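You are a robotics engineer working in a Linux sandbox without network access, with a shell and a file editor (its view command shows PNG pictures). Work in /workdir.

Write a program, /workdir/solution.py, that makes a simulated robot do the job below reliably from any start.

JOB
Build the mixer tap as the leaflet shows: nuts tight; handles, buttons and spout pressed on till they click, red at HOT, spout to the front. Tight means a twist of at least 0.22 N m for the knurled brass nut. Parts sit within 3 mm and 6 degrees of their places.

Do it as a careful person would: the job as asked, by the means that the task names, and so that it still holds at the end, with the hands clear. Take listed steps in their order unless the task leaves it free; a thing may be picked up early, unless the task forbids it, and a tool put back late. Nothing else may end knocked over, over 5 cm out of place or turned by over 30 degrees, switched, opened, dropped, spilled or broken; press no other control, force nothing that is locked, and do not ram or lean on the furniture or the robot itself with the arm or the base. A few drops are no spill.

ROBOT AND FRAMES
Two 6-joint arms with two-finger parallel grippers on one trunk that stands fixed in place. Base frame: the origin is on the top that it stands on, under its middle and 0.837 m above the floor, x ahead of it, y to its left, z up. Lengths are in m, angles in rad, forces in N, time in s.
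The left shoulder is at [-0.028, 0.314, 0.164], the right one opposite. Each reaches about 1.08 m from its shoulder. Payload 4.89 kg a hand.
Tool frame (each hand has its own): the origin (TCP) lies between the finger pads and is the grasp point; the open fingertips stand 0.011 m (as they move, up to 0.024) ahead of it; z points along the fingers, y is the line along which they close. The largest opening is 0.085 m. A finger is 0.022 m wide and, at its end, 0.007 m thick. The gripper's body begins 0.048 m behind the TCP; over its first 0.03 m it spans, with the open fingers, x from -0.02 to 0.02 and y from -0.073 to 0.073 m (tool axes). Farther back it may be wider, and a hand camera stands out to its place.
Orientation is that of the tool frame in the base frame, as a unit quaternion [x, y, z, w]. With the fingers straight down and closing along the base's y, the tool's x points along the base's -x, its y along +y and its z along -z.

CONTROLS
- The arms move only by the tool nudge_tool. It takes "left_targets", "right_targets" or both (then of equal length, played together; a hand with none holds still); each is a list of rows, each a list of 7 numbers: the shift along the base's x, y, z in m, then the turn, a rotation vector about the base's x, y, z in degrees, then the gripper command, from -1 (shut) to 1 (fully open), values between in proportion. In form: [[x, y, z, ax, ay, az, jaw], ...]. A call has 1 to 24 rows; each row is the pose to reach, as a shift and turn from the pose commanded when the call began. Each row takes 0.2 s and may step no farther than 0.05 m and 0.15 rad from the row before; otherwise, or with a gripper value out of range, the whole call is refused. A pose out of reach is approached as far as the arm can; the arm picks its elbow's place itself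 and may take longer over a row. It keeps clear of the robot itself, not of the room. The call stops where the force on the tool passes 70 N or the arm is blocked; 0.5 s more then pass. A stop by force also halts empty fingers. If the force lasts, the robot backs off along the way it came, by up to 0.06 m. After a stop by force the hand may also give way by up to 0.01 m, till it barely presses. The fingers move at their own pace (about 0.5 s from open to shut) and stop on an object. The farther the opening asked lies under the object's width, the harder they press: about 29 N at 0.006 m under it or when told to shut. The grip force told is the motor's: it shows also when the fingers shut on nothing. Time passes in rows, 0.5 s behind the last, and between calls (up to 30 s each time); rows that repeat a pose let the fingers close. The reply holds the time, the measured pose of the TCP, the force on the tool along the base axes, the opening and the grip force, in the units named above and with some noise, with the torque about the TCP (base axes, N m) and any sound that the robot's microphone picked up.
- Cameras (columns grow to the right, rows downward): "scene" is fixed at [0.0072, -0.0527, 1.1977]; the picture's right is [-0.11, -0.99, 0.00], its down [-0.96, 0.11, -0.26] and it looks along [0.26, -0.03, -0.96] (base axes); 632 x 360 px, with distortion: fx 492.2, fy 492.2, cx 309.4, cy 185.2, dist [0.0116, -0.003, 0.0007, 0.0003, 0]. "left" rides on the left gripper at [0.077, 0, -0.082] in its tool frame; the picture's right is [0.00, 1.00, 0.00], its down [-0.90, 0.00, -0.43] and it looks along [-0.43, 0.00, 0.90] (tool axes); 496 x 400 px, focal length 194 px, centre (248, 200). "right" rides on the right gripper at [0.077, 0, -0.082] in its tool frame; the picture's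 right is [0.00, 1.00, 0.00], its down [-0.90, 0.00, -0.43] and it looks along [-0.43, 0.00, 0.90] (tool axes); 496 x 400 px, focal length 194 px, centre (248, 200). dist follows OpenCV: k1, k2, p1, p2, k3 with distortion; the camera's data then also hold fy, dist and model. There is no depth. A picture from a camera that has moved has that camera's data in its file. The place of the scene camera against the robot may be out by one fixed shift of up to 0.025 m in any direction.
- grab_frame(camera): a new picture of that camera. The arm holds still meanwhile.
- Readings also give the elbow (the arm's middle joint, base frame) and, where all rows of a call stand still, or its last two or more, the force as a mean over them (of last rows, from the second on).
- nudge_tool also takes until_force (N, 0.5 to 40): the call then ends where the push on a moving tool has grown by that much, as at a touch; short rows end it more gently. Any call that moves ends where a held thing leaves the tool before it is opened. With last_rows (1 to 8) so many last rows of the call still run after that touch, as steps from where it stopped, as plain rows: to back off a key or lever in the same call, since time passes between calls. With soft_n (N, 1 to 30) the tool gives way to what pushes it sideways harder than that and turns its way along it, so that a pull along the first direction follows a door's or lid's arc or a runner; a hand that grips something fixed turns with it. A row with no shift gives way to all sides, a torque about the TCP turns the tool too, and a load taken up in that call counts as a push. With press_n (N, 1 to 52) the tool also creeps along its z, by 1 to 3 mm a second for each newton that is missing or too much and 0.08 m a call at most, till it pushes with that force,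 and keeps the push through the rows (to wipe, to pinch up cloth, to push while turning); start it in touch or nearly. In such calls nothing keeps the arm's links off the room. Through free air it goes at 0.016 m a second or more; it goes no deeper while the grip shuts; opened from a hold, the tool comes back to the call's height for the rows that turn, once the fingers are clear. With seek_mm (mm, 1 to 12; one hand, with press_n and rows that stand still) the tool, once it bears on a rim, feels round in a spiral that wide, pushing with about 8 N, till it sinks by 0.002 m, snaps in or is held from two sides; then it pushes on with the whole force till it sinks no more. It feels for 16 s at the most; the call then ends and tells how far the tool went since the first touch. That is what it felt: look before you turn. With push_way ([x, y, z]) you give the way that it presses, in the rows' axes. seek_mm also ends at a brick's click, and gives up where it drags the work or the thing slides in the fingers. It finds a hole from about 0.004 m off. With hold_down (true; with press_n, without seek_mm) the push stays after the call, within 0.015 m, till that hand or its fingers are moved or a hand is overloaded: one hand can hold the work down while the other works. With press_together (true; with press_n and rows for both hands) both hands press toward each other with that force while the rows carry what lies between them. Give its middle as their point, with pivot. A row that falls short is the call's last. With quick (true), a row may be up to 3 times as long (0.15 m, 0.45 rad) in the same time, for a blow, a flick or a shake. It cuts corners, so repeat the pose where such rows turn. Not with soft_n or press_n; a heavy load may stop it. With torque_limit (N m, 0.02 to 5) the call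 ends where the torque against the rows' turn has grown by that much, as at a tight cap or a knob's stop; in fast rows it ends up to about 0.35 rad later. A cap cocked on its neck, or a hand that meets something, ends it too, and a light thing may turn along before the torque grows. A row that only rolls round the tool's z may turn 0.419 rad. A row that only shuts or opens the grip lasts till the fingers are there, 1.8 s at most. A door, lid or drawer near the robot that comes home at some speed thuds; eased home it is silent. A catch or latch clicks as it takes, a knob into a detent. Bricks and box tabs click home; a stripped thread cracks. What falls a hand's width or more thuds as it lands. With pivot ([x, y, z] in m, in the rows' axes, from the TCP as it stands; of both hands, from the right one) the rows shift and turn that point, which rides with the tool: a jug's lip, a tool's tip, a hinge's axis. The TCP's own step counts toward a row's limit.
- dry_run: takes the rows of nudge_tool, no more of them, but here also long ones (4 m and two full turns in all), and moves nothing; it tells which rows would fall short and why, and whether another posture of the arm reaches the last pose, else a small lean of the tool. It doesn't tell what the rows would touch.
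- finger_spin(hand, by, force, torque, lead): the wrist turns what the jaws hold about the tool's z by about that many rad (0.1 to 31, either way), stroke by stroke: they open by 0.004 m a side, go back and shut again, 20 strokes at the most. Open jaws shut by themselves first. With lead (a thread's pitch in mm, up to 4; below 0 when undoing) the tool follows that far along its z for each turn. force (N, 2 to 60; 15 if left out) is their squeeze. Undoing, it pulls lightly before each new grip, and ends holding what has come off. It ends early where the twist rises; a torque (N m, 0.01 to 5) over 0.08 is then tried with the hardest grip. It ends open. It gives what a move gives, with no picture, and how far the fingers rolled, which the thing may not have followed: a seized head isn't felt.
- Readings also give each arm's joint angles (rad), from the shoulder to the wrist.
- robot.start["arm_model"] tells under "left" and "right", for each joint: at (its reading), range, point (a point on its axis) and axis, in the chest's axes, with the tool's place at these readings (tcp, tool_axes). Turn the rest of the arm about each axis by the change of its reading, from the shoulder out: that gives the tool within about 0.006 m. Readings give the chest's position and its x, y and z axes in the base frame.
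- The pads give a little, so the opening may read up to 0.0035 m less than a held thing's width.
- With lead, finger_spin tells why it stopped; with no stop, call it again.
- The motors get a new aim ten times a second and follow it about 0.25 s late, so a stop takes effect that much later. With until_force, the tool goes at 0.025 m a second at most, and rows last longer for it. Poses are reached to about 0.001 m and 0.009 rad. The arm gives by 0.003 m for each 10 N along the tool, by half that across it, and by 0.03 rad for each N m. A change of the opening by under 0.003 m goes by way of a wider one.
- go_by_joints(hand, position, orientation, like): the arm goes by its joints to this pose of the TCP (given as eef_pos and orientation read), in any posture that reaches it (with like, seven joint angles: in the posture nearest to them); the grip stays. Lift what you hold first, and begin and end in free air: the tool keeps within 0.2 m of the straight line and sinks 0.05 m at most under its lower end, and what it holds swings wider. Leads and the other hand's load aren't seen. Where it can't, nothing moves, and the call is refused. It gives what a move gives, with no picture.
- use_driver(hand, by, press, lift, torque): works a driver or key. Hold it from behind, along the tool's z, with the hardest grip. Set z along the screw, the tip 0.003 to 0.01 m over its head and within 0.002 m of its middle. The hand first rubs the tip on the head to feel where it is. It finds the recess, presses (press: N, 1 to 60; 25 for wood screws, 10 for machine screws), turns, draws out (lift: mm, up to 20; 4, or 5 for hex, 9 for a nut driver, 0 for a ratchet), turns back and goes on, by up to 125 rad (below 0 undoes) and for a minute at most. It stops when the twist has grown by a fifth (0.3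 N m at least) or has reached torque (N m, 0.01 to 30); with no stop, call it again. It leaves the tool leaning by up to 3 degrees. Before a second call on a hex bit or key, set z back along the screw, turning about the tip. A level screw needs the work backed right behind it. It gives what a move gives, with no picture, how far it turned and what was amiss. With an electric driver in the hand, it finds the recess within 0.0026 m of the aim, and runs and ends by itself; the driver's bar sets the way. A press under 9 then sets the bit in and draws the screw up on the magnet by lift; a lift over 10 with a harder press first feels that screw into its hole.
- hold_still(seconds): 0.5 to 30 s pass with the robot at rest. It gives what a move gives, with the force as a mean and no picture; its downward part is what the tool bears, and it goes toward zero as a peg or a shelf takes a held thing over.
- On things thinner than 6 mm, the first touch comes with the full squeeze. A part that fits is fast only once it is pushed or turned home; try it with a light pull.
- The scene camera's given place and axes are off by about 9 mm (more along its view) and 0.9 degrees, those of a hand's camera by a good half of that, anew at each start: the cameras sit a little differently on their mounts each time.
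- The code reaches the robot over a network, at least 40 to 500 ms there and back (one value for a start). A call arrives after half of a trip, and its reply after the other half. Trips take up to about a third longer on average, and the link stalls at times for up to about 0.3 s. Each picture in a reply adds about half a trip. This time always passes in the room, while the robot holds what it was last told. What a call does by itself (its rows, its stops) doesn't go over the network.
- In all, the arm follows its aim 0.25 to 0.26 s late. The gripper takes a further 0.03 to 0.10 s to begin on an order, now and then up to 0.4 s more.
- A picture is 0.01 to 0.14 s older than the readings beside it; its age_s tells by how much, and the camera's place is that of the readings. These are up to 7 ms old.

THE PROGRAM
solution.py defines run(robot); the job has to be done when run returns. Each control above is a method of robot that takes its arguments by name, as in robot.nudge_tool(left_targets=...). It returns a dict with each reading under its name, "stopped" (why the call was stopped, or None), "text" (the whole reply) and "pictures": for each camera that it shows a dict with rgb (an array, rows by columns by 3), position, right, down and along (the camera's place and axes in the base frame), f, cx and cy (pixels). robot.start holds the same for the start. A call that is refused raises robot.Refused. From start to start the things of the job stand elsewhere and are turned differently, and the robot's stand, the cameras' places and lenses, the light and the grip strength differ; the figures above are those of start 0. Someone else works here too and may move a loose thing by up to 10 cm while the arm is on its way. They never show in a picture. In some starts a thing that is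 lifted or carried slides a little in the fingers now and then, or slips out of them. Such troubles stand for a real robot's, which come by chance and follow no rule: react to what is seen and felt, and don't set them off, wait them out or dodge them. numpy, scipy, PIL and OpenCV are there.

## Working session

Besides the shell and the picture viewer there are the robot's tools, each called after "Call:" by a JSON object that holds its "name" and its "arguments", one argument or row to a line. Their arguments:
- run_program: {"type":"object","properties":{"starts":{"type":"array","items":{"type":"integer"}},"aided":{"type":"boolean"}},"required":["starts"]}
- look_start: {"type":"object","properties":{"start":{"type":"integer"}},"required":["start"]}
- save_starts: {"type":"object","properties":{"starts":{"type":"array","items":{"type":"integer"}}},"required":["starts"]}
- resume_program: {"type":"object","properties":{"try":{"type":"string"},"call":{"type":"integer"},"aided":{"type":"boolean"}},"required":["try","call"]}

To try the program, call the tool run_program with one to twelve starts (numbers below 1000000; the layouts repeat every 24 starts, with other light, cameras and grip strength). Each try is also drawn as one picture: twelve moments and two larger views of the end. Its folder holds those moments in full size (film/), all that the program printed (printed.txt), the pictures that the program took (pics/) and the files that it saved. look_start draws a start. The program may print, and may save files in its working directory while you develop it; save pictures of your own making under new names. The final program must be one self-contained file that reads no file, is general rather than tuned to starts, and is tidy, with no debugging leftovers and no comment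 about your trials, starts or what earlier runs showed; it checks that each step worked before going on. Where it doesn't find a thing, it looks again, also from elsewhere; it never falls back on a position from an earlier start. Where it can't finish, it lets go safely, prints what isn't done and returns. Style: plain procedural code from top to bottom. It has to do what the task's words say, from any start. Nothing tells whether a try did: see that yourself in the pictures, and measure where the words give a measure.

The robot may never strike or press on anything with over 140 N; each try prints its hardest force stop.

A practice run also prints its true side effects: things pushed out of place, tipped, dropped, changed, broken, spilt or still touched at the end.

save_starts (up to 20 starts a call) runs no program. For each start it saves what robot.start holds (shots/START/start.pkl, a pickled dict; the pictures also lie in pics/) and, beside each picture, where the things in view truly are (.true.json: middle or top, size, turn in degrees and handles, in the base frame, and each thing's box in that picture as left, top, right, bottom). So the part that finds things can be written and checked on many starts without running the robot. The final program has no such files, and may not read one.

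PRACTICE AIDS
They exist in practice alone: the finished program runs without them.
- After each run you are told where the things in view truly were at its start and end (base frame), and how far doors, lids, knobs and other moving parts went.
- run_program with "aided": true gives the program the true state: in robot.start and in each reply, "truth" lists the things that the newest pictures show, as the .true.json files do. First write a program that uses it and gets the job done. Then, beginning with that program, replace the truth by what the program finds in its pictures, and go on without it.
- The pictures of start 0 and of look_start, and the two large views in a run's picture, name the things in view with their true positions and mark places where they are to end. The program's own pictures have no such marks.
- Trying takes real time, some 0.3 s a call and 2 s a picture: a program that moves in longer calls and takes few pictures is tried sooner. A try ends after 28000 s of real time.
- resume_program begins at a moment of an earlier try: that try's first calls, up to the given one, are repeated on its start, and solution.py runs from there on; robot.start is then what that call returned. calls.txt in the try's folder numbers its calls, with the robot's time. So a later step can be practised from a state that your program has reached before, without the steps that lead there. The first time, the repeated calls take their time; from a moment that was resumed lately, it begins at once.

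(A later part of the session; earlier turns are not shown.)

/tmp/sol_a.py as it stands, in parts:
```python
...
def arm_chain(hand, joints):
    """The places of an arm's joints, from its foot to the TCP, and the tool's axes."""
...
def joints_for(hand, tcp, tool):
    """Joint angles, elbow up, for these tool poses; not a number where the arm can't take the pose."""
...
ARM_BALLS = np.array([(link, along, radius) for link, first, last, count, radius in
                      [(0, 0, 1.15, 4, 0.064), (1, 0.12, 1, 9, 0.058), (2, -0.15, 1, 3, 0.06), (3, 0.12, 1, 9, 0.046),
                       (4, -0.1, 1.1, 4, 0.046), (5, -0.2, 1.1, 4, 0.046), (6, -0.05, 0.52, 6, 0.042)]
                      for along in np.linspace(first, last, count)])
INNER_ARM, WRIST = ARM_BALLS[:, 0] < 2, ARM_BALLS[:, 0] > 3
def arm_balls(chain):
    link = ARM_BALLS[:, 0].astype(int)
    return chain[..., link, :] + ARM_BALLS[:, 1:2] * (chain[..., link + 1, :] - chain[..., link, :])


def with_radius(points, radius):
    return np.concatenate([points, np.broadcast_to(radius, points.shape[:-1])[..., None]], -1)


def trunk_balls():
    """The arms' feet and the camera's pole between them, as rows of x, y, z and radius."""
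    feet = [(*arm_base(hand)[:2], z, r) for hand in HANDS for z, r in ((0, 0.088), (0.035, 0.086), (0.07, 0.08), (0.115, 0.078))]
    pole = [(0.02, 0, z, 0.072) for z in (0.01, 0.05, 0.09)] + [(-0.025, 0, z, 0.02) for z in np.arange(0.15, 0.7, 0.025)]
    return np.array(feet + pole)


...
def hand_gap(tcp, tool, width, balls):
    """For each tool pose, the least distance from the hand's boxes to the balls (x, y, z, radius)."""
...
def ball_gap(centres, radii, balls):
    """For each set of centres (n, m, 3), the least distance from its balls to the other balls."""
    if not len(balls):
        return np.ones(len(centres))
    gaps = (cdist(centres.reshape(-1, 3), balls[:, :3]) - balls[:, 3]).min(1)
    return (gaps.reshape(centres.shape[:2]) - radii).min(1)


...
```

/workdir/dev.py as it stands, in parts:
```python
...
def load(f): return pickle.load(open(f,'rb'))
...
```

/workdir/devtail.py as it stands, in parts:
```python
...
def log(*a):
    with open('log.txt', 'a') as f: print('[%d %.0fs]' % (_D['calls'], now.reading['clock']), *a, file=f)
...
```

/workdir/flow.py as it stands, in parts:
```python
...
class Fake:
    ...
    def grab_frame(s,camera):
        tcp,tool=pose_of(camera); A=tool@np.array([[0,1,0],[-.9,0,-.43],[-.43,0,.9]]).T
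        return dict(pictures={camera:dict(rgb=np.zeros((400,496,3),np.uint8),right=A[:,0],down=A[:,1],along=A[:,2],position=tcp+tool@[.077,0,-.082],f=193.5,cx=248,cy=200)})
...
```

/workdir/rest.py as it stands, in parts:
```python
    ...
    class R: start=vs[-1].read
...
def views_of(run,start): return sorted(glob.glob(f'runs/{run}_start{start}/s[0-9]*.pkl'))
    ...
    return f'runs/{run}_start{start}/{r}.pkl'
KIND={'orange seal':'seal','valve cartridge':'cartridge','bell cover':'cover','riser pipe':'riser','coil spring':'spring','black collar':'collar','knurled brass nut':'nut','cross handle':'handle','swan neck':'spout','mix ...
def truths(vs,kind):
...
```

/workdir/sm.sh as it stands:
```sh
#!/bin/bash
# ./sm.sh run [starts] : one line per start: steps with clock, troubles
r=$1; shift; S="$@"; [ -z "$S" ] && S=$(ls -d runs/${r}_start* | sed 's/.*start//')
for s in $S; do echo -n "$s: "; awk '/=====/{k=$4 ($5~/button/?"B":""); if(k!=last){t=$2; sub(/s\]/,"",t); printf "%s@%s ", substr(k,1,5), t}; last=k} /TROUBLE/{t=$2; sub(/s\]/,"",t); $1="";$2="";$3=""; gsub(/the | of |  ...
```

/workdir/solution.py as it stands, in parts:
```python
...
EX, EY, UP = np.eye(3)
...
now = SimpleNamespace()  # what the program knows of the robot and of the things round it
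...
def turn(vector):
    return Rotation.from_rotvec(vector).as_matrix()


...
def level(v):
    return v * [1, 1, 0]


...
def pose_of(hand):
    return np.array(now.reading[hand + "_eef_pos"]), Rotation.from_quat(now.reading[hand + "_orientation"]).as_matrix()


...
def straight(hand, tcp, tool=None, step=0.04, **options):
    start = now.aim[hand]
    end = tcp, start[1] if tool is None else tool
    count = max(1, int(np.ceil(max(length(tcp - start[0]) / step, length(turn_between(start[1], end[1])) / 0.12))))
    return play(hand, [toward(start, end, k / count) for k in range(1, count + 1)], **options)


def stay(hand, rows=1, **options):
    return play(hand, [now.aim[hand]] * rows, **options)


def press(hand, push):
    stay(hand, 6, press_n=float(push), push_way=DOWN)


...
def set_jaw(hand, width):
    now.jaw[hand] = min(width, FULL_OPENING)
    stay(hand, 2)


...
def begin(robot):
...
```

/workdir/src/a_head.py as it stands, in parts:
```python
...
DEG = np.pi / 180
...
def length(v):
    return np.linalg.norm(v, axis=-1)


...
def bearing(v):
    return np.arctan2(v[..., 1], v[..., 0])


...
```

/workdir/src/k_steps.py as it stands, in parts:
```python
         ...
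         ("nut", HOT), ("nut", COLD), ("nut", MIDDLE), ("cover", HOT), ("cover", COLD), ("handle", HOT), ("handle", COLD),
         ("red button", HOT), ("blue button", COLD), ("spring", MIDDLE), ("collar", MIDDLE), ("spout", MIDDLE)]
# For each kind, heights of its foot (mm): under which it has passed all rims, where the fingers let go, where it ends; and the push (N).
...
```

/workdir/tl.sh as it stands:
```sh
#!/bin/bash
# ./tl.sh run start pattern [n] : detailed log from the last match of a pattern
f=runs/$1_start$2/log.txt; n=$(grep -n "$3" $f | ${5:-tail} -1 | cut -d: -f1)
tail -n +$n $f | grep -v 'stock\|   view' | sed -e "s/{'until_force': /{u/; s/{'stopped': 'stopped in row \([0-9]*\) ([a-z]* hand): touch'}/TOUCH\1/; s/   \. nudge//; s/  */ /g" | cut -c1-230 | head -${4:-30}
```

```bash
cd /workdir && cat > hs.py <<'E'
import sys,re,glob
kind=sys.argv[2]
for f in sorted(glob.glob(f'runs/{sys.argv[1]}_*/log.txt')):
    L=open(f).read().split('\n'); on=False; out=[]
    if len(sys.argv)>3 and f.split('/')[1][9:] not in sys.argv[3:]: continue
    for l in L:
        if '=====' in l:
            if out: print(f.split('/')[1][9:],' '.join(out))
            out=[]; cur=kind in l; on=False; st=l.split()[-1]
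        if 'guide ' in l and cur: on=True; out.append('\n  @'+st)
        if not on: continue
        m=re.search(r"nudge (\w)\w+ (\d+) (\{.*?\})? ?\[.*?([\d.]+) *\] F \[(.*?)\] w ([\d.]+) (foot \[(.*?)\])?(.*)",l)
        if m:
            o=m.group(3) or ''; o='u' if 'until' in o else 'P'+re.search(r"press_n': (\d+)",o).group(1) if 'press' in o else ''
            F=[float(x) for x in m.group(5).split(',')]; h=re.search(r"'heard': '(.*?)'",l)
            foot=m.group(8).split() if m.group(8) else None
            if foot and float(foot[2])<{'handle':90,'button':110,'spout':146}[kind] or h or float(m.group(6))>{'handle':.042,'button':.022,'spout':.021}[kind] and float(m.group(4))<135:
                out.append(f"{o or 'w%.0f'%(float(m.group(6))*1000)}:{foot[2] if foot else ''}({(F[0]**2+F[1]**2)**.5:.0f},{F[2]:.0f}){h.group(1).upper() if h else ''}")
        if 'PLACED' in l: out.append(m.group(0) if 0 else re.sub(' +',' ',l.split('TRUTH-est')[-1])); on=False
        if 'TROUBLE' in l: out.append('<'+l.split('TROUBLE')[1][:30]+'>'); on=False
    if out: print(f.split('/')[1][9:],' '.join(out))
E
python3 hs.py 035 handle | tr -d '\n' | sed 's/\(3[0-9][0-9]\)  /\n\1/g' | cut -c1-330
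```

```text
313 @1 P10:82.6(4,9)SNAP P6:82.6(5,6) u:82.6(1,-0) w47:(1,-0) w47:(1,1)  [ -47.9 -467. -71.5] tilt 0 yaw -96.0
313 @3 u:82.6(1,1) P10:81.5(3,11)SNAP P6:81.5(3,6) u:81.6(1,0) w46:(1,-0) w46:(0,-0)  [-0.4 -0.3 -0.5] tilt 0 yaw -15.0
318 @1 P10:85.1(0,1) P6:83.5(2,3) P14:81.(6,14)SNAP w46:(0,0)POP w36:(1,2)SNAP u:81.6(0,0) w46:(1,-1)POP  [-1. -0.3 -1.5] tilt 0 yaw 22.0
318 @3 P10:81.6(3,3)SNAP P6:81.5(4,3) u:81.5(0,0) w46:(1,-0)POP u:81.7(1,0) w46:(1,0)  [ 0.2 -0.1 -1.5] tilt 0 yaw 22.0
320 @1 u:81.3(4,-4)SNAP P6:81.3(2,7) u:81.3(2,1) w46:(1,0) w46:(0,-0)  [ 0.1 -0.4 -0.5] tilt 0 yaw -34.0
320 @3 P10:88.7(3,3) u:86.5(1,0) P10:84.8(3,6) P6:84.1(2,5) P14:82.6(2,12) P22:80.5(3,20) u:80.7(5,0)SNAP w46:(1,-1) w46:(0,-0)  [-125.8 84.5 -0.5] tilt 0 yaw -34.0
322 @1 u:80.8(2,-3)SNAP P6:80.8(4,6) u:80.8(4,-0) w46:(0,0) w46:(1,1)  [-0. -0.1 -0.5] tilt 0 yaw 2.0
322 @3 P10:87.4(4,1) P6:82.6(4,2) P14:80.9(6,15)SNAP w46:(1,-0) w46:(0,-0)  [-0.1 0.6 -0.5] tilt 0 yaw 2.0
324 @1 P10:80.9(5,6)SNAP P6:80.9(4,5) u:80.9(0,0) w46:(0,0) w46:(1,1)  [-0.3 0.4 -0.5] tilt 0 yaw -120.0
324 @3 P10:80.9(6,7)SNAP P6:80.8(5,5) u:80.8(2,0) w46:(1,0)POP w36:(4,0)SNAP u:81.5(1,0) w46:(1,-1)POP  [-132. 76.5 -0.5] tilt 0 yaw -120.0
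325 @1 P10:84.(4,-1) P6:81.(5,5)SNAP u:81.1(4,-1) w46:(0,0)POP w36:(1,0)SNAP u:81.5(4,0) w47:(0,0)POP  [ 0. 0.3 -1.5] tilt 0 yaw -55.0
325 @3 P10:89.4(4,2) u:82.5(1,1) P10:80.2(5,10)SNAP P6:80.2(5,4) u:80.2(1,0) w46:(1,1)POP w36:(3,0)SNAP u:81.(1,0) w46:(1,-0)POP  [ 0.5 0.2 -1.5] tilt 0 yaw -56.0
326 @1 u:81.(0,-5)SNAP P6:81.(2,7) u:81.(1,-0) w46:(1,-0) w46:(1,1)  [-0.2 -0.6 -0.5] tilt 0 yaw -3.0
328 @1 u:82.2(1,-0) P10:81.(5,8)SNAP P6:81.(5,6) u:81.(1,1) w46:(0,-0) w46:(1,0)  [ 0.2 0.2 -0.5] tilt 0 yaw 9.0
328 @3 P10:86.(4,1) P6:81.(6,3)SNAP u:81.(1,0) w46:(0,0) w46:(1,-0)  [-0.1 -0.5 -0.5] tilt 0 yaw 9.0
329 @1 u:82.2(1,-3)SNAP P6:82.1(5,3) u:82.1(1,0) w46:(2,-1) w46:(0,-0)  [-0. -0.3 0.5] tilt 0 yaw -12.0
```

```bash
cd /workdir && cat > t42.py <<'E'
from rest import *
import collections
for s in (313,318,320,322,324,325,326,328,329):
    Z=collections.defaultdict(list)
    for f in views_of('035',s)[17:]:
        p=pickle.load(open(f,'rb')); T=p['truth'] or []
        th=p['things']; S=[t[1] for t in th if t[0]=='socket']
        for t in T:
            k=KIND.get(t['name'],t['name'])
            if k in('cartridge','nut','cover','handle','red button','blue button'):
                for i,o in enumerate(S):
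                    if i!=1 and np.hypot(*(np.array(t['centre'][:2])-o[:2]))<0.004:
                        v=(round(t['centre'][2]*1000),t['tilt'])+((t['yaw'],) if k in('handle','cartridge') else ())
                        if not Z[i,k] or Z[i,k][-1]!=v: Z[i,k].append(v)
    print(s,'plate yaw %.0f'%(bearing(th[1][2][:,0])/DEG))
    for i in (0,2): print('   ',i,' '.join(f"{k[:4]}{Z[i,k][-4:]}" for k in ('cartridge','cover','handle','red button','blue button') if Z[i,k]).replace(', ',','))
E
python3 t42.py; ls runs/035_start318 | grep -v pkl; python3 -c "
import pickle;p=pickle.load(open('runs/035_start318/s064_right.pkl','rb'));print([t for t in p['truth'] if 'handle' in t['name']][0])"
```

```text
313 plate yaw -105
    0 cart[(76,0,116.0)] cove[(65,0)] hand[(97,0,-15.0)]
    2 cart[(75,0,27.0),(75,0,26.0)] cove[(63,0)] hand[(96,0,-15.0)]
318 plate yaw 112
    0 cart[(74,0,-58.0)] cove[(63,0)] hand[(95,0,22.0)] red [(110,0)]
    2 cart[(74,0,128.0)] cove[(63,0)] hand[(95,0,22.0)]
320 plate yaw -34
    0 cart[(74,0,-131.0)] cove[(63,0)] hand[(96,0,-34.0)] red [(112,0)]
    2 cart[(74,0,-177.0)] cove[(63,0)]
322 plate yaw -178
    0 cart[(74,0,169.0),(74,0,170.0),(74,0,169.0)] cove[(63,0)] hand[(96,0,2.0)] red [(110,0)]
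    2 cart[(74,0,50.0),(74,0,49.0)] cove[(63,0)] hand[(96,0,2.0)]
324 plate yaw -30
    0 cart[(74,0,-69.0),(74,0,-68.0),(74,0,-69.0)] cove[(63,0)] hand[(96,0,-120.0)] red [(110,0)]
    2 cart[(74,0,-46.0)] cove[(63,0)]
325 plate yaw 34
    0 cart[(74,0,-116.0)] cove[(63,0)] hand[(95,0,-55.0)] red [(110,0)]
    2 cart[(74,0,-49.0),(74,0,-51.0)] cove[(63,0)] hand[(95,0,-56.0)]
326 plate yaw -94
    0 cart[(74,0,-94.0),(74,0,-93.0),(74,0,-94.0)] cove[(63,0)] hand[(96,0,-3.0)]
    2 cart[(74,0,-74.0),(74,0,-73.0),(74,0,-74.0)] cove[(63,0)]
328 plate yaw -171
    0 cart[(74,0,34.0)] cove[(63,0)] hand[(96,0,9.0)] red [(110,0)]
    2 cart[(74,0,-56.0)] cove[(63,0)] hand[(96,0,9.0)]
329 plate yaw -102
    0 cart[(76,0,-112.0),(76,0,-142.0)] cove[(65,0)] hand[(97,0,-12.0)]
    2 cart[(75,0,42.0)] cove[(63,0)]
calls.txt
film
film.png
log.txt
pics
printed.txt
solution.py
{'name': 'cross handle', 'centre': [0.377, -0.391, 0.025], 'size': [0.057, 0.057, 0.029], 'yaw': -90.0, 'tilt': 0, 'foot_top_z': [0.01, 0.039]}
```

```bash
cd /workdir && sed -i "s/v=(round(t\['centre'\]\[2\]\*1000),t\['tilt'\]).*/v=(round(t['foot_top_z'][0]*1000),round(t['centre'][2]*1000),round(t['foot_top_z'][1]*1000))/; s/('cartridge','cover','handle','red button','blue button') if/('cartridge','nut','cover','handle','red button','blue button') if/; s/\[-4:\]/[-2:]/" t42.py && python3 t42.py; python3 hs.py 035 button | tr -d '\n' | sed 's/\(3[0-9][0-9]\)  /\n\1/g' | cut -c1-400
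```

```text
313 plate yaw -105
    0 cart[(50,76,102)] nut[(54,62,69),(49,57,65)] cove[(47,65,82)] hand[(82,97,112)]
    2 cart[(48,75,101)] nut[(53,60,68),(48,56,64)] cove[(46,63,81)] hand[(81,96,111)]
318 plate yaw 112
    0 cart[(48,74,101)] nut[(53,60,68),(48,56,63)] cove[(46,63,80)] hand[(81,95,110)] red [(105,110,116)]
    2 cart[(48,74,101)] nut[(53,60,67),(48,56,63)] cove[(46,63,80)] hand[(81,95,110)]
320 plate yaw -34
    0 cart[(48,74,101)] nut[(53,60,68),(48,56,63)] cove[(46,63,80)] hand[(81,96,110)] red [(107,112,117)]
    2 cart[(48,74,101)] nut[(53,60,68),(48,56,63)] cove[(46,63,80)]
322 plate yaw -178
    0 cart[(48,74,101)] nut[(53,60,68),(48,56,63)] cove[(46,63,80)] hand[(81,96,110)] red [(105,110,116)]
    2 cart[(48,74,101)] nut[(53,60,68),(48,56,63)] cove[(46,63,80)] hand[(81,96,110)]
324 plate yaw -30
    0 cart[(48,74,101)] nut[(53,60,67),(48,56,63)] cove[(46,63,80)] hand[(81,96,110)] red [(105,110,116)]
    2 cart[(48,74,101)] nut[(53,60,68),(48,56,63)] cove[(46,63,80)]
325 plate yaw 34
    0 cart[(48,74,101)] nut[(53,60,68),(48,56,63)] cove[(46,63,80)] hand[(81,95,110)] red [(105,110,116)]
    2 cart[(48,74,101)] nut[(53,60,68),(48,56,63)] cove[(46,63,80)] hand[(81,95,110)]
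326 plate yaw -94
    0 cart[(48,74,101)] nut[(53,60,68),(48,56,63)] cove[(46,63,80)] hand[(81,96,110)]
    2 cart[(48,74,101)] nut[(53,60,68),(48,56,63)] cove[(46,63,80)]
328 plate yaw -171
    0 cart[(48,74,101)] nut[(53,60,68),(48,56,63)] cove[(46,63,80)] hand[(81,96,110)] red [(105,110,116)]
    2 cart[(48,74,101)] nut[(53,60,68),(48,56,63)] cove[(46,63,80)] hand[(81,96,110)]
329 plate yaw -102
    0 cart[(50,76,102)] nut[(54,62,69),(49,57,65)] cove[(47,65,82)] hand[(82,97,112)]
    2 cart[(48,75,101)] nut[(53,60,68),(48,56,63)] cove[(46,63,81)]

318 @1 u:109.1(1,-0) P10:105.2(5,10)SNAP P6:105.2(3,6) u:105.2(4,1) w27:(0,-1) w27:(1,1)  [-0.3 -0.2 0. ] tilt 0 yaw -75.0
318 @3 u:109.4(1,1) P10:105.(5,10)SNAP P6:104.9(4,6) u:104.9(5,0) w27:(1,0) w27:(1,-1) [682 1361s] PLACED blue button 
320 @1 u:107.4(1,1) P10:106.9(4,11) P6:107.(2,6) P14:105.5(8,16) P22:104.7(9,20) u:104.9(4,1) w27:(1,-0) w27:(0,-0)  [-0.7 -0.6 2. ] tilt 0 yaw -60.0
320 @3 u:106.5(0,-1)SNAP P6:106.4(3,8) u:106.5(0,-0) w27:(1,-0) w27:(1,-0) [651 1373s] PLACED blue button 
322 @1 u:109.3(0,0) P10:105.3(7,12)SNAP P6:105.3(6,4) u:105.3(0,-0) w27:(2,0) w27:(0,1)  [-0. -0.5 0. ] tilt 0 yaw -14.0
322 @3 u:101.9(1,1) P10:101.2(4,11)
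324 @1 u:105.1(1,1)SNAP P6:104.8(1,5) u:104.7(0,0) w26:(1,0) w26:(1,0)  [-0.5 0.4 0. ] tilt 0 yaw -47.0
324 @3 u:101.(0,1) P10:101.2(2,10)SNAP P6:101.1(1,6) u:103.2(1,1)POP P14:100.8(3,14)SNAP w27:(1,-0)POP u:101.5(0,2)SNAP w26:(1,-0) < the blue button has not staye>
325 @1 u:105.1(1,-2)SNAP P6:104.8(3,4) u:104.7(4,2) w26:(0,0) w26:(1,-0)  [0. 0. 0.] tilt 0 yaw -74.0
328 @1 u:107.8(1,1) P10:104.6(3,10)SNAP P6:104.6(3,6) u:104.6(1,-0) w26:(0,-0) w26:(0,-0)  [0.7 0.9 0. ] tilt 0 yaw -75.0
328 @3 u:109.4(0,-0) P10:105.2(5,11)SNAP P6:105.(7,9) u:105.1(0,0) w26:(1,0) w26:(1,0) [853 1638s] PLACED blue button 
```

```bash
cd /workdir && grep -n "'pop'" runs/035_start318/log.txt | cut -c1-140; grep -n "===== handle" runs/035_start318/log.txt; n=$(grep "'pop'" runs/035_start318/log.txt | head -2 | tail -1 | sed 's/\[\([0-9]*\) .*/\1/'); sed -n "$((n-2)),$((n+2))p" runs/035_start318/calls.txt | cut -c1-200; cat > t43.py <<'E'
from rest import *
for s in (313,318,320,322,324,325,326,328,329):
    r=[]
    for f in views_of('035',s)[17:]:
        p=pickle.load(open(f,'rb'))
        if p['held'] and p['held'][0][0]=='handle':
            h=f.split('_')[-1][:-4]; R=p['read']; r.append((h[0],R[h+'_grip_width'],R[h+'_gripper_force']))
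    print(s,r)
E
python3 t43.py; cat build.sh
```

```text
700:[550 1100s]    . nudge right 2  [254.3 -78.7 114.1] F [0.4, 0.1, 0.3] w 0.0458   {'heard': 'pop'}
705:[554 1105s]    . nudge right 2  [254.1 -78.7 114.6] F [0.6, -0.3, -0.6] w 0.0462   {'heard': 'pop'}
745:[582 1154s]    . nudge right 2  [194.2  61.2 114.2] F [-1.0, 0.3, -0.5] w 0.0461   {'heard': 'pop'}
666:[523 1050s] ===== handle 1
712:[557 1108s] ===== handle 3
552 1102.4 s nudge_tool
553 1103.3 s nudge_tool
554 1105.1 s nudge_tool
555 1106.3 s nudge_tool
556 1107.5 s hold_still
313 [('r', 0.0356, 38.6), ('r', 0.0355, 38.1)]
318 [('r', 0.0355, 34.9), ('r', 0.0358, 35.4)]
320 [('l', 0.0358, 39.0), ('r', 0.0358, 38.7)]
322 [('r', 0.036, 29.5), ('r', 0.0364, 29.1)]
324 [('l', 0.0361, 32.3), ('r', 0.0362, 32.2)]
325 [('r', 0.036, 26.5), ('r', 0.0359, 26.3)]
326 [('r', 0.0358, 30.3)]
328 [('r', 0.0359, 31.1), ('r', 0.0362, 30.3)]
329 [('r', 0.0359, 42.0)]
#!/bin/bash
# ./build.sh [dev]
cat src/[a-z]_*.py > solution.py
if [ "$1" = dev ]; then cat devtail.py >> solution.py; fi
python3 -m py_compile solution.py && wc -l solution.py
```

```bash
cd /workdir && ./build.sh dev && cat > x4.py <<'E'

_LIMIT = 1e9
def run(robot):
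    import traceback
    try:
        begin(robot); h = now.busy = "right"; tcp, tool = pose_of(h); now.jaw[h] = 0.046
        def tz(tag):
            r = robot.grab_frame(camera="right")
            log('TZ', tag, [(t['centre'], t['foot_top_z'], t['yaw'], t['tilt']) for t in r['truth'] if 'handle' in t['name'] and t['centre'][2] > 0.05])
        def top_press(pushes):
            straight(h, tcp + 0.035 * UP); set_jaw(h, 0); tz('before top press')
            straight(h, level(tcp) + 0.130 * UP, step=0.0012, until_force=2.5)
            for p in pushes: press(h, p)
            straight(h, tcp + 0.035 * UP); set_jaw(h, 0.046); tz('after top press')
            straight(h, tcp, step=0.01)
        log('== top press'); top_press((4, 8, 14, 22))
        for k in range(2):
            log('== plain'); set_jaw(h, 0); stay(h, 2); set_jaw(h, 0.046)
        log('== top press'); top_press((8, 14))
        for k in range(3):
            log('== staged'); set_jaw(h, 0); stay(h, 2); set_jaw(h, 0.0335); stay(h, 2); set_jaw(h, 0.037); set_jaw(h, 0.046)
        log('== top press'); top_press((8, 14))
        for k in range(3):
            log('== preload'); set_jaw(h, 0); press(h, 12); set_jaw(h, 0.046); straight(h, tcp)
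        log('== top press'); top_press((8, 14))
        log('== ball ends'); straight(h, tcp + 0.035 * UP); set_jaw(h, 0.068); straight(h, tcp + 0.035 * UP, turn(UP * np.pi / 4) @ tool)
        straight(h, tcp + 0.004 * UP, step=0.004, until_force=4)
        for k in range(3):
            set_jaw(h, 0); stay(h, 2); set_jaw(h, 0.066)
        log('== pull'); set_jaw(h, 0)
        for k in range(8): straight(h, now.aim[h][0] + 0.0007 * UP)
        straight(h, tcp + 0.004 * UP); set_jaw(h, 0.066)
        log('END')
    except Exception: log(traceback.format_exc()); print('CRASH')
E
cat x4.py >> solution.py
```

```text
1758 solution.py
```

Call:
{"name": "resume_program", "arguments": {
  "try": "035_start318",
  "call": 554,
  "aided": true
}}

```text
start 318: the program ran to its end; ended at 1251 s after 102 calls; force stops 1, the hardest at 70 N; side effects: none; picture: runs/036_start318/film.png
truly, at the start (base frame, m): mixer body middle [0.224, -0.008, 0.028], turned 112.0 degrees; orange seal middle [0.247, -0.235, 0.022], turned -90.0 degrees; orange seal middle [0.247, -0.295, 0.022], turned -90.0 degrees; orange seal middle [0.247, -0.355, 0.022], turned -90.0 degrees; valve cartridge middle [0.306, -0.39, 0.036], turned -73.0 degrees; bell cover middle [0.193, -0.473, 0.022], turned 179.0 degrees; valve cartridge middle [0.515, -0.167, 0.026], turned 125.0 degrees; bell cover middle [0.494, -0.517, 0.017], turned -87.0 degrees; riser pipe middle [0.442, -0.33, 0.061], turned -90.0 degrees; coil spring middle [0.498, -0.405, 0.03], turned 139.0 degrees; black collar middle [0.316, -0.531, 0.005], turned -74.0 degrees; knurled brass nut middle [0.19, -0.316, 0.007], turned 123.0 degrees; knurled brass nut middle [0.422, -0.063, 0.007], turned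 -27.0 degrees; knurled brass nut middle [0.448, -0.14, 0.007], turned -100.0 degrees; cross handle middle [0.377, -0.391, 0.025], turned -90.0 degrees; red button middle [0.247, -0.415, 0.024], turned -90.0 degrees
truly, at the end (base frame, m): mixer body middle [0.224, -0.051, 0.028], turned 104.0 degrees; orange seal middle [0.243, -0.124, 0.045], turned -76.0 degrees; orange seal middle [0.224, -0.051, 0.045], turned -78.0 degrees; orange seal middle [0.206, 0.021, 0.045], turned -76.0 degrees; valve cartridge middle [0.242, -0.125, 0.074], turned -71.0 degrees; bell cover middle [0.172, 0.194, 0.017], turned -63.0 degrees; valve cartridge middle [0.329, 0.017, 0.009], turned 109.0 degrees; bell cover middle [0.319, -0.09, 0.017], turned -156.0 degrees; riser pipe middle [0.441, -0.332, 0.061], turned -90.0 degrees; coil spring middle [0.498, -0.405, 0.03], turned 139.0 degrees; black collar middle [0.316, -0.531, 0.005], turned -74.0 degrees; knurled brass nut middle [0.19, -0.316, 0.007], turned 123.0 degrees; knurled brass nut middle [0.418, -0.067, 0.007], turned -38.0 degrees; knurled brass nut middle [0.446, -0.138, 0.007], turned -96.0 degrees; cross handle middle [0.376, -0.392, 0.025], turned -90.0 degrees; red button middle [0.246, -0.416, 0.024], turned -90.0 degrees
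```

```bash
cd /workdir && cat quick.py | head -30; ls cache | head -40 | tr '\n' ' '; ./sm.sh 035 318 325 | cut -c1-600
```

```text
# python3 quick.py 0 2 >> solution.py : skip the survey on these starts (dev only)
import sys,pickle
print('_STATES =',[pickle.load(open(f'cache/state_{n}.pk','rb')) for n in sys.argv[1:]])
print('''
_survey = survey
def survey():
    if now.tap: return _survey()
    S = min(_STATES, key=lambda S: length(np.array(S['key']) - np.r_[now.robot.start['left_eef_pos'], now.robot.start['right_eef_pos']]))
    now.mount = {h: np.array(m) for h, m in S['mount'].items()}; now.tint = {h: np.float32(m) for h, m in S['tint'].items()}
    now.leaflet = tuple(np.array(x) for x in S['leaflet']); P = [thing(k, o, np.array(a)) for k, o, a in S['things']]
    now.tray, now.tap, now.loose, now.floor = P[0], P[1:5], P[5:], TRAVEL_FLOOR
    park('left'); park('right'); now.busy = 'left'; _D['n'] = 17
''')
025_start240.pk 025_start247.pk 026_start241.pk 026_start242.pk 026_start245.pk 026_start246.pk 026_start248.pk 026_start250.pk 026_start252.pk 026_start253.pk 026_start255.pk 026_start256.pk 026_start260.pk 026_start262.pk c2_025_start240.pk c2_025_start247.pk c2_026_start241.pk c2_026_start242.pk c2_026_start245.pk c2_026_start246.pk c2_026_start248.pk c2_026_start250.pk c2_026_start252.pk c2_026_start253.pk c2_026_start255.pk c2_026_start256.pk c2_026_start260.pk c2_026_start262.pk det0.pk det1.pk det10.pk det12.pk det2.pk det3.pk det4.pk det5.pk det6.pk det8.pk spout_lying.pk state_0.pk 318: SV seal@94 cartr@233 riser@315 nut@358 tight@409 nut@500 tight@554 nut@653 tight@724 cover@858 <937 right arm held up on its > sd handl@1050 redB@1162 <1180 something in way hand> blueB@1296 sprin@1361 <1434 spring met no seat> <1469 spring met no seat> <1512 spring met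 no seat> sd colla@1619 spout@1672 <1695 a part slipped out finger> <1845 spout does not go down to> END _run(robot);    if now.reading['clock'] > _LIMIT: raise SystemError('tim SystemError: time is up 
325: SV seal@88 <167 a part slipped out finger> cartr@273 sd sd <436 a part slipped out finger> riser@530 SV nut@659 tight@705 nut@799 tight@850 nut@943 sd tight@1080 cover@1182 handl@1367 redB@1476 <1493 something in way hand> <1551 a part slipped out finger> blueB@1621 <1648 fingers did not get blue > <1666 fingers did not get blue > <1684 fingers did not get blue > <1695 something in way hand> <1707 something in way hand> <1718 something in way hand> <1730 something in way hand> <1742 something in way hand> END 1750s]
```

```bash
cd /workdir && ./tl.sh 035 318 "===== red" 16 head; echo; ./tl.sh 035 322 "===== red" 18 head; echo; ./tl.sh 035 325 "===== red" 12 head;  echo; ./tl.sh 035 324 "===== red" 16 head
```

```text
[589 1162s] ===== red button 1
[589 1162s] plan red button right lean 7 [0, 0] room 9.1 open 32 tilt 0 [ 247. -415.1 19. ] -> [252.3 -77.6 105. ]
[590 1169s] right 18 [ 338.3 -233.1 216.1] F [-1.3, -0.1, 0.2] w 0.0319 
[591 1173s] right 19 [ 249.7 -416.1 111.5] F [-0.9, 0.9, 0.3] w 0.0319 
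[593 1174s] colour 0.67 score 0.91 red button
[593 1174s] closer [0.7 0. 0. ] TRUTH-est [-0.9 0.1 0. ] tilt 0 yaw -90.0
[594 1176s] right 1 [ 250.1 -414.4 111.1] F [-0.7, 0.4, -0.8] w 0.0319 
[595 1179s] right 14 {u5} [ 250.3 -412.8 55.6] F [-0.4, -0.6, 0.4] w 0.0319 
[596 1180s] right 3 {u5} [ 250.5 -412.6 52.7] F [-0.4, -0.8, -0.3] w 0.0319 {'right hand out of reach, approached as far as the arm can': "row 2 (row 2: the arm would meet the robot's body; short by 0.003 m and 0.0 rad)", 'text': 
[596 1180s] TROUBLE something is in the way of the hand
[597 1182s] right 3 [ 249.7 -413.1 108.1] F [0.5, -0.1, -0.4] w 0.0319 
[597 1182s] LOOK ROUND [ 247.9 -415.1 24. ]
[598 1183s] right 2 [ 287.5 -406.1 150. ] F [1.0, -0.4, 0.2] w 0.0319 
[601 1187s] right 8 [ 267.8 -380.7 150.7] F [0.0, 1.1, 0.2] w 0.0319 
[604 1193s] right 14 [ 283.4 -435.1 149.9] F [-0.1, 0.4, 0.2] w 0.0319 
[607 1200s] right 24 [-226. -804.5 335. ] F [-0.1, -0.7, -0.4] w 0.0319 

[941 1760s] ===== red button 1
[941 1760s] plan red button right lean 7 [0, 0] room 9.4 open 32 tilt 0 [ 247.9 -416. 19. ] -> [404.1 31.6 105. ]
[942 1766s] right 17 [ 341. -193.6 161.7] F [-0.4, -0.7, 0.6] w 0.0318 
[943 1770s] right 17 [ 299.2 -359.8 140.7] F [0.2, 0.0, -0.1] w 0.0318 
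[944 1772s] right 10 [ 250.9 -416.6 110.8] F [0.0, 0.4, -0.2] w 0.0318 
[946 1774s] colour 0.75 score 0.89 red button
[946 1774s] closer [ 0.1 -0. 0. ] TRUTH-est [-0.2 0. 0. ] tilt 0 yaw -90.0
[947 1775s] right 1 [ 251.6 -415.5 110.8] F [-1.1, -0.3, -0.1] w 0.0318 
[948 1778s] right 14 {u5} [ 251.2 -415.4 55.3] F [-0.5, -0.5, 1.0] w 0.0318 
[949 1780s] right 3 {u5} [ 250.6 -416. 51.9] F [-0.2, 0.0, -0.9] w 0.0318 {'right hand out of reach, approached as far as the arm can': "row 3 (row 3: the arm would meet the robot's body; short by 0.005 m and 0.0 rad)", 'text': "r
[950 1780s] right 2 [ 250.6 -416. 51.9] F [-0.4, -0.4, 0.3] w 0.0318 {'right hand out of reach, approached as far as the arm can': "row 1 (row 1: the arm would meet the robot's body; short by 0.004 m and 0.0 rad)", 'text': "right 
[951 1781s] right 2 [ 250.6 -416. 51.8] F [-0.3, -0.7, 0.0] w 0.0318 {'right hand out of reach, approached as far as the arm can': "row 1 (row 1: the arm would meet the robot's body; short by 0.003 m and 0.0 rad)", 'text': "right 
[952 1782s] right 2 [ 250.6 -416. 51.9] F [0.1, -0.4, 0.5] w 0.0318 {'right hand out of reach, approached as far as the arm can': "row 1 (row 1: the arm would meet the robot's body; short by 0.003 m and 0.0 rad)", 'text': "right h
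[953 1783s] right 2 [ 250.6 -416. 51.8] F [0.1, 0.3, 0.3] w 0.0318 {'right hand out of reach, approached as far as the arm can': "row 1 (row 1: the arm would meet the robot's body; short by 0.004 m and 0.0 rad)", 'text': "right ha
[954 1785s] right 2 [ 251.9 -416.2 53.6] F [0.5, 0.7, 6.0] w 0.0001 
[955 1786s] right 2 [ 252. -416.2 53.6] F [-1.1, 0.8, 0.1] w 0.0321 
[956 1788s] right 3 [ 249.1 -416.5 108.1] F [0.1, -0.3, 0.5] w 0.0321 
[956 1788s] TROUBLE the fingers did not get the red button

[786 1476s] ===== red button 1
[786 1476s] plan red button right lean 7 [0, 0] room 9.3 open 32 tilt 0 [ 238.3 -416.1 19. ] -> [217. -69. 105.]
[787 1481s] right 17 [ 377.7 -250.4 169.4] F [0.1, 0.9, 0.7] w 0.0313 
[788 1485s] right 17 [ 277.1 -396.6 136.6] F [-0.5, -0.5, 0.3] w 0.0313 
[789 1486s] right 6 [ 240.8 -416. 110.9] F [-0.1, 1.3, 0.2] w 0.0313 
[791 1488s] colour 0.40 score 0.91 red button
[791 1488s] closer [ 0.5 -0.1 0. ] TRUTH-est [0. 0.2 0. ] tilt 0 yaw -95.0
[792 1489s] right 1 [ 241.6 -416.6 111.2] F [-0.1, 0.3, 0.4] w 0.0313 
[793 1492s] right 14 {u5} [ 242.3 -417.7 55.4] F [0.8, -0.7, 1.0] w 0.0313 
[794 1493s] right 3 {u5} [ 242.1 -417.6 54.4] F [-0.1, 0.7, -0.6] w 0.0313 {'right hand out of reach, approached as far as the arm can': "row 2 (row 2: the arm would meet the robot's body; short by 0.005 m and 0.0 rad)", 'text': "
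[794 1493s] TROUBLE something is in the way of the hand
[795 1494s] right 3 [ 242.4 -415.6 109.7] F [-0.2, 0.3, -0.1] w 0.0313 

[579 1276s] ===== red button 1
[579 1276s] plan red button right lean 7 [0, 0] room 9.5 open 32 tilt 0 [ 247.3 -415.5 19. ] -> [190.8 23.2 105. ]
[580 1282s] right 18 [ 345.1 -266.6 156. ] F [-0.3, -0.4, 0.3] w 0.0318 
[581 1287s] right 18 [ 270.7 -399. 129.3] F [0.3, -1.2, 0.8] w 0.0318 
[582 1288s] right 4 [ 250.9 -414.6 118.8] F [-0.4, -0.2, 0.1] w 0.0318 
[584 1290s] colour 0.67 score 0.90 red button
[584 1290s] closer [0.3 0.1 0. ] TRUTH-est [0.2 0.3 0. ] tilt 0 yaw -90.0
[585 1292s] right 1 [ 250.7 -414.4 118.6] F [-0.2, 0.9, 0.4] w 0.0318 
[586 1296s] right 16 {u5} [ 250.7 -414.8 56.1] F [-0.5, -0.5, 0.8] w 0.0318 
[587 1297s] right 3 {u5} [ 250.7 -415. 50.9] F [1.3, 0.1, 0.9] w 0.0318 {'right hand out of reach, approached as far as the arm can': "row 3 (row 3: the arm would meet the robot's body; short by 0.005 m and 0.0 rad)", 'text': "rig
[588 1299s] right 2 [ 250.7 -414.9 50.9] F [0.4, -0.1, 0.3] w 0.0318 {'right hand out of reach, approached as far as the arm can': "row 2 (row 2: the arm would meet the robot's body; short by 0.003 m and 0.0 rad)", 'text': "right 
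[589 1300s] right 2 [ 250.7 -414.9 50.9] F [0.2, 0.5, -0.8] w 0.0318 {'right hand out of reach, approached as far as the arm can': "row 1 (row 1: the arm would meet the robot's body; short by 0.003 m and 0.0 rad)", 'text': "right 
[590 1301s] right 2 [ 250.7 -414.9 50.9] F [1.1, 0.0, 0.0] w 0.0318 {'right hand out of reach, approached as far as the arm can': "row 2 (row 2: the arm would meet the robot's body; short by 0.003 m and 0.0 rad)", 'text': "right h
[591 1302s] right 2 [ 250.7 -414.9 50.9] F [-0.2, 1.1, 0.2] w 0.0318 {'right hand out of reach, approached as far as the arm can': "row 1 (row 1: the arm would meet the robot's body; short by 0.003 m and 0.0 rad)", 'text': "right 
[592 1304s] right 2 [ 251.3 -414.7 53.2] F [0.0, 1.7, 8.5] w 0.0 
[593 1306s] right 2 [ 251.3 -414.6 53.4] F [-0.5, -1.3, 0.4] w 0.0321 
```

```bash
cd /workdir && cat > t44.py <<'E'
from rest import *
import glob
def terms(hand,j,w):
    joints=j[None]; chain, tool = arm_chain(hand, joints)
    balls, radii = arm_balls(chain), ARM_BALLS[:, 2]
    fixed=trunk_balls()
    folded = (length(balls[:, WRIST, None] - balls[:, None, INNER_ARM]) - radii[WRIST, None] - radii[INNER_ARM] - 0.02)[0]
    i,k=np.unravel_index(folded.argmin(),folded.shape)
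    outer = ARM_BALLS[:, 0] > 1
    return np.round(np.array([ball_gap(balls[:, outer], radii[outer], fixed)[0], folded.min(), hand_gap(chain[:, -1], tool, w, fixed)[0], hand_gap(chain[:, -1], tool, w, with_radius(balls, radii + 0.016)[:, ~WRIST])[0]])*1000,1), ARM_BALLS[WRIST][i,:2], ARM_BALLS[INNER_ARM][k,:2]
for f in sorted(glob.glob('runs/03[2-5]_*/log.txt')):
    L=open(f).read().split('\n'); last=None; seen=set()
    for l in L:
        m=re.search(r'view (s\d+_\w+)',l)
        if m: last=m.group(1)
        if 'out of reach' in l and last not in seen:
            seen.add(last)
            m=re.search(r"nudge (\w+) (\d+) (\{.*?\})? ?\[(.*?)\] F",l); h=m.group(1); tcp=np.array(m.group(4).split(),float)/1000
            why=re.search(r"\(row \d+: (.*?);",l); R=pickle.load(open(os.path.dirname(f)+'/'+last+'.pkl','rb'))['read']
            tool=Rotation.from_quat(R[h+'_orientation']).as_matrix(); j=joints_for(h,tcp,tool)
            print(f[5:17],h,m.group(2),m.group(3),tcp,why and why.group(1),'from',np.round(R[h+'_eef_pos'],2),'yaw %.0f'%(bearing(-tool[:,0])/DEG),j.round(2), terms(h,j,0.032) if not np.isnan(j[0]) else '')
E
python3 t44.py | cut -c1-290
```

```text
035_start318 right 17 None [ 0.21 -0.47  0.11] the arm would meet the robot's body from [ 0.25 -0.08  0.11] yaw 165 [-1.39 -1.27  2.68  1.41  1.57  2.01] (array([-50.6, -22.1,  30. , -58. ]), array([6.  , 0.52]), array([0.  , 1.15]))
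035_start318 right 2 None [ 0.2  -0.48  0.11] the arm would meet the robot's body from [ 0.2  -0.48  0.11] yaw 171 [-0.95 -0.67  2.58  1.6   1.78  2.39] (array([48.8, 46.4, 30. ,  8.9]), array([6.  , 0.52]), array([0.  , 0.77]))
035_start318 right 3 {'until_force': 5} [ 0.25 -0.41  0.05] the arm would meet the robot's body from [ 0.25 -0.42  0.11] yaw -165 [-0.59 -0.68  2.77  2.01  1.66  2.29] (array([69.4,  7.5, 30. , 25.5]), array([ 5. , -0.2]), array([1.  , 0.12]))
035_start321 left 16 {'until_force': 5} [ 0.13 -0.34  0.09] the arm would meet the robot's body from [ 0.14 -0.34  0.1 ] yaw -140 [ 1.15  0.67  1.44  2.25  1.11 -1.27] (array([ 44.2, 252.6,   5.1,  30. ]), array([ 5. , -0.2]), array([1., 1.]))
035_start321 left 16 {'until_force': 5} [ 0.13 -0.34  0.09] the arm would meet the robot's body from [ 0.14 -0.34  0.11] yaw -139 [ 1.16  0.66  1.45  2.26  1.14 -1.24] (array([ 45.4, 252.7,   8.8,  30. ]), array([ 5. , -0.2]), array([1., 1.]))
035_start321 left 16 {'until_force': 5} [ 0.13 -0.34  0.09] the arm would meet the robot's body from [ 0.14 -0.34  0.11] yaw -139 [ 1.17  0.66  1.44  2.25  1.18 -1.22] (array([ 44.4, 252.7,   8.8,  30. ]), array([ 5. , -0.2]), array([1., 1.]))
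035_start321 left 16 {'until_force': 5} [ 0.13 -0.34  0.09] the arm would meet the robot's body from [ 0.14 -0.34  0.11] yaw -139 [ 1.17  0.66  1.44  2.25  1.16 -1.23] (array([ 45.1, 252.6,   8.7,  30. ]), array([ 5. , -0.2]), array([1., 1.]))
035_start321 left 16 {'until_force': 5} [ 0.13 -0.34  0.09] the arm would meet the robot's body from [ 0.14 -0.34  0.11] yaw -139 [ 1.17  0.67  1.43  2.23  1.18 -1.22] (array([ 43.4, 252.4,   8.2,  30. ]), array([ 5. , -0.2]), array([1., 1.]))
035_start322 right 3 {'until_force': 5} [ 0.25 -0.42  0.05] the arm would meet the robot's body from [ 0.25 -0.42  0.11] yaw -165 [-0.61 -0.67  2.77  2.01  1.66  2.27] (array([65.8,  6.7, 30. , 25.2]), array([ 5. , -0.2]), array([1.  , 0.12]))
035_start324 right 3 {'until_force': 5} [ 0.25 -0.41  0.05] the arm would meet the robot's body from [ 0.25 -0.41  0.12] yaw -165 [-0.6  -0.67  2.77  2.02  1.67  2.28] (array([68.3,  5. , 30. , 25.9]), array([ 5. , -0.2]), array([1.  , 0.12]))
035_start325 right 3 {'until_force': 5} [ 0.24 -0.42  0.05] the arm would meet the robot's body from [ 0.24 -0.42  0.11] yaw 165 [-0.71 -0.74  2.76  1.9   1.63  2.69] (array([37.1,  9.4, 30. ,  9. ]), array([ 5. , -0.2]), array([1.  , 0.23]))
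035_start325 right 3 {'until_force': 5} [ 0.24 -0.48  0.05] the arm would meet the robot's body from [ 0.24 -0.48  0.11] yaw 150 [-1.02 -0.7   2.77  1.96  1.63  2.65] (array([48.5,  6.5, 30. , 15.2]), array([ 5. , -0.2]), array([1.  , 0.12]))
035_start325 right 3 {'until_force': 5} [ 0.24 -0.48  0.05] the arm would meet the robot's body from [ 0.24 -0.48  0.11] yaw 150 [-1.03 -0.73  2.77  1.94  1.62  2.64] (array([42.3,  6.3, 30. , 13. ]), array([ 5. , -0.2]), array([1.  , 0.12]))
035_start325 right 3 {'until_force': 5} [ 0.24 -0.48  0.05] the arm would meet the robot's body from [ 0.23 -0.48  0.11] yaw 150 [-1.02 -0.72  2.77  1.94  1.63  2.65] (array([41.5,  7.2, 30. , 12.8]), array([ 5. , -0.2]), array([1.  , 0.23]))
035_start325 right 3 {'until_force': 5} [ 0.24 -0.48  0.05] the arm would meet the robot's body from [ 0.24 -0.48  0.11] yaw 150 [-1.02 -0.72  2.77  1.94  1.63  2.64] (array([42.6,  8.1, 30. , 13.3]), array([ 5. , -0.2]), array([1.  , 0.23]))
035_start325 right 3 {'until_force': 5} [ 0.24 -0.48  0.05] the arm would meet the robot's body from [ 0.24 -0.48  0.11] yaw 150 [-1.02 -0.72  2.77  1.94  1.63  2.65] (array([42.3,  8. , 30. , 13. ]), array([ 5. , -0.2]), array([1.  , 0.23]))
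035_start325 right 3 {'until_force': 5} [ 0.24 -0.48  0.05] the arm would meet the robot's body from [ 0.23 -0.48  0.11] yaw 150 [-1.02 -0.73  2.77  1.94  1.63  2.65] (array([40.1,  7. , 30. , 12.7]), array([ 5. , -0.2]), array([1.  , 0.23]))
035_start325 right 3 {'until_force': 5} [ 0.23 -0.48  0.05] the arm would meet the robot's body from [ 0.24 -0.48  0.11] yaw 150 [-1.03 -0.74  2.77  1.92  1.63  2.64] (array([37.4,  8.3, 30. , 10.1]), array([ 5. , -0.2]), array([1.  , 0.23]))
035_start325 right 3 {'until_force': 5} [ 0.23 -0.48  0.05] the arm would meet the robot's body from [ 0.24 -0.48  0.11] yaw 150 [-1.03 -0.73  2.77  1.93  1.63  2.64] (array([41.1,  7.8, 30. , 11.9]), array([ 5. , -0.2]), array([1.  , 0.23]))
035_start328 right 3 {'until_force': 5} [ 0.25 -0.42  0.05] the arm would meet the robot's body from [ 0.25 -0.41  0.11] yaw -165 [-0.62 -0.68  2.77  2.01  1.67  2.26] (array([61.8,  6.5, 30. , 24.3]), array([ 5. , -0.2]), array([1.  , 0.12]))
```

```bash
cd /workdir && ./tl.sh 035 318 "TROUBLE the right arm" 1 head; n=$(grep -n "TROUBLE the right arm" runs/035_start318/log.txt | cut -d: -f1); sed -n "$((n-9)),$((n+6))p" runs/035_start318/log.txt | cut -c1-330; echo; ./tl.sh 035 318 "===== spring" 24 head | cut -c1-170
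```

```text
[459 937s] TROUBLE the right arm was held up on its way
[456 922s] refit_tap 0.67 [-0.3 -0.   0. ] 0.01
[456 922s]   colour 0.76 score 0.65 cover
[456 922s] shows_seated True cover 1 score 0.65 dz -0.1 col 0.76
[456 922s] PLACED cover TRUTH-est [-0.2  0.6  0. ] tilt 0 yaw -27.0
[456 922s] ===== cover 3
[456 922s] plan cover right lean 35 [0, 0] room 8.7 open 58 tilt 15 [ 197.8 -472.9    5.9] -> [ 350. -156.    0.]
[457 928s]    . nudge right 17  [ 325.2 -255.9  120.7] F [-0.4, -0.3, 0.4] w 0.0587   
[458 932s]    . nudge right 18  [ 286.9 -409.5  118.8] F [-0.6, -0.6, -0.1] w 0.0587   
[459 937s]    . nudge right 17  [ 205.9 -474.7  108.9] F [-0.1, 0.5, -0.2] w 0.0587   {'right hand out of reach, approached as far as the arm can': "row 17 (row 17: the arm would meet the robot's body; short by 0.004 m and 0.087 rad)", 'text': "right hand out of reach, approached as far as the arm can: row 17 (row 17: the arm wo
[459 937s] TROUBLE the right arm was held up on its way
[459 937s] ===== cover 3
[459 937s] plan cover right lean 35 [0, 0] room 8.7 open 58 tilt 15 [ 197.8 -472.9    5.9] -> [ 350. -156.    0.]
[460 939s]    . nudge right 2  [ 203.  -475.7  109.8] F [0.9, -0.3, 0.0] w 0.0587   
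[462 940s]    view s054_right
[462 940s]   colour 0.83 score 0.47 cover
[462 940s] closer [ 0.5 -0.6  0. ] TRUTH-est [-1.   0.4 -0.3] tilt 15 yaw 179.0

[682 1361s] ===== spring 2
[682 1361s] plan spring right lean 0 [0, 0] room 9.0 open 38 tilt 0 [ 497.2 -404.9 0. ] -> [223.6 -7. 63.5]
[683 1366s] right 15 [ 497.8 -405.6 183.5] F [-0.1, 0.7, 1.1] w 0.0384 
[685 1368s] colour 0.77 score 0.71 spring
[685 1368s] closer [ 1.4 -0.2 0. ] TRUTH-est [-0.7 0. 0. ] tilt 0 yaw 139.0
[686 1369s] right 1 [ 497.8 -405.8 183.2] F [0.2, 0.1, -0.4] w 0.0384 
[687 1375s] right 24 {u5} [ 498.8 -405.4 89.2] F [-0.2, -0.1, 0.1] w 0.0384 
[688 1377s] right 7 {u5} [ 498.7 -405.7 62.1] F [1.0, 0.3, 0.4] w 0.0384 
[689 1378s] right 3 {u5} [ 499. -405.2 53.1] F [0.5, 0.5, 0.1] w 0.0384 
[690 1379s] right 2 [ 498.9 -405.2 53.1] F [0.1, -0.1, -0.1] w 0.0384 
[691 1381s] right 2 [ 499. -405.3 53.2] F [0.7, -0.5, 1.0] w 0.0256 
[692 1382s] right 4 [ 497.6 -405.2 73.8] F [-0.4, 0.3, -0.7] w 0.0256 
[692 1382s] load [-0.5 0. 53.2] [ 0.004 0. -1. ]
[693 1384s] right 6 [ 498.8 -405.8 209.3] F [0.5, 0.7, -0.7] w 0.0256 
[694 1389s] right 18 [216.1 -34.8 224. ] F [0.1, -0.2, -0.3] w 0.0256 
[696 1390s] refit_load score 0.49 [-0. -0. 3.3] turn [ 0. -0. -0.] TRUTH-est [-0.3 -0.8 3.3] tilt 0 yaw -161.0
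[696 1390s] refit_tap 0.59 [ 0.3 -0.4 0. ] 0.01
[696 1390s] guide 0.66 riser top-socket [-0.8 -0.4 0. ] TRUTH-est [0.5 0.5 0. ] tilt 0 yaw -90.0 
[697 1393s] right 3 [222.6 -7.2 229.9] F [-0.5, -0.6, -0.7] w 0.0256 
[698 1394s] right 3 {u5} [223.8 -6.8 218.1] F [-0.2, 0.2, -0.2] w 0.0256 foot [ -0.2 0.2 161.6] 
[699 1395s] right 3 {u5} [223.3 -7.6 209.6] F [0.4, 0.1, -0.1] w 0.0256 foot [ -0.6 -0.7 153.1] 
[700 1397s] right 2 [223.2 -7.8 209.6] F [-0.3, 0.3, -1.5] w 0.0256 
[701 1401s] right 24 {u3.5} [223.3 -7.1 191.2] F [0.1, 0.7, -0.5] w 0.0256 foot [ -0.7 -0.1 134.7] TOUCH17
[702 1402s] right 3 [224.3 -7.5 194.5] F [0.8, 1.3, -0.4] w 0.0256 
```

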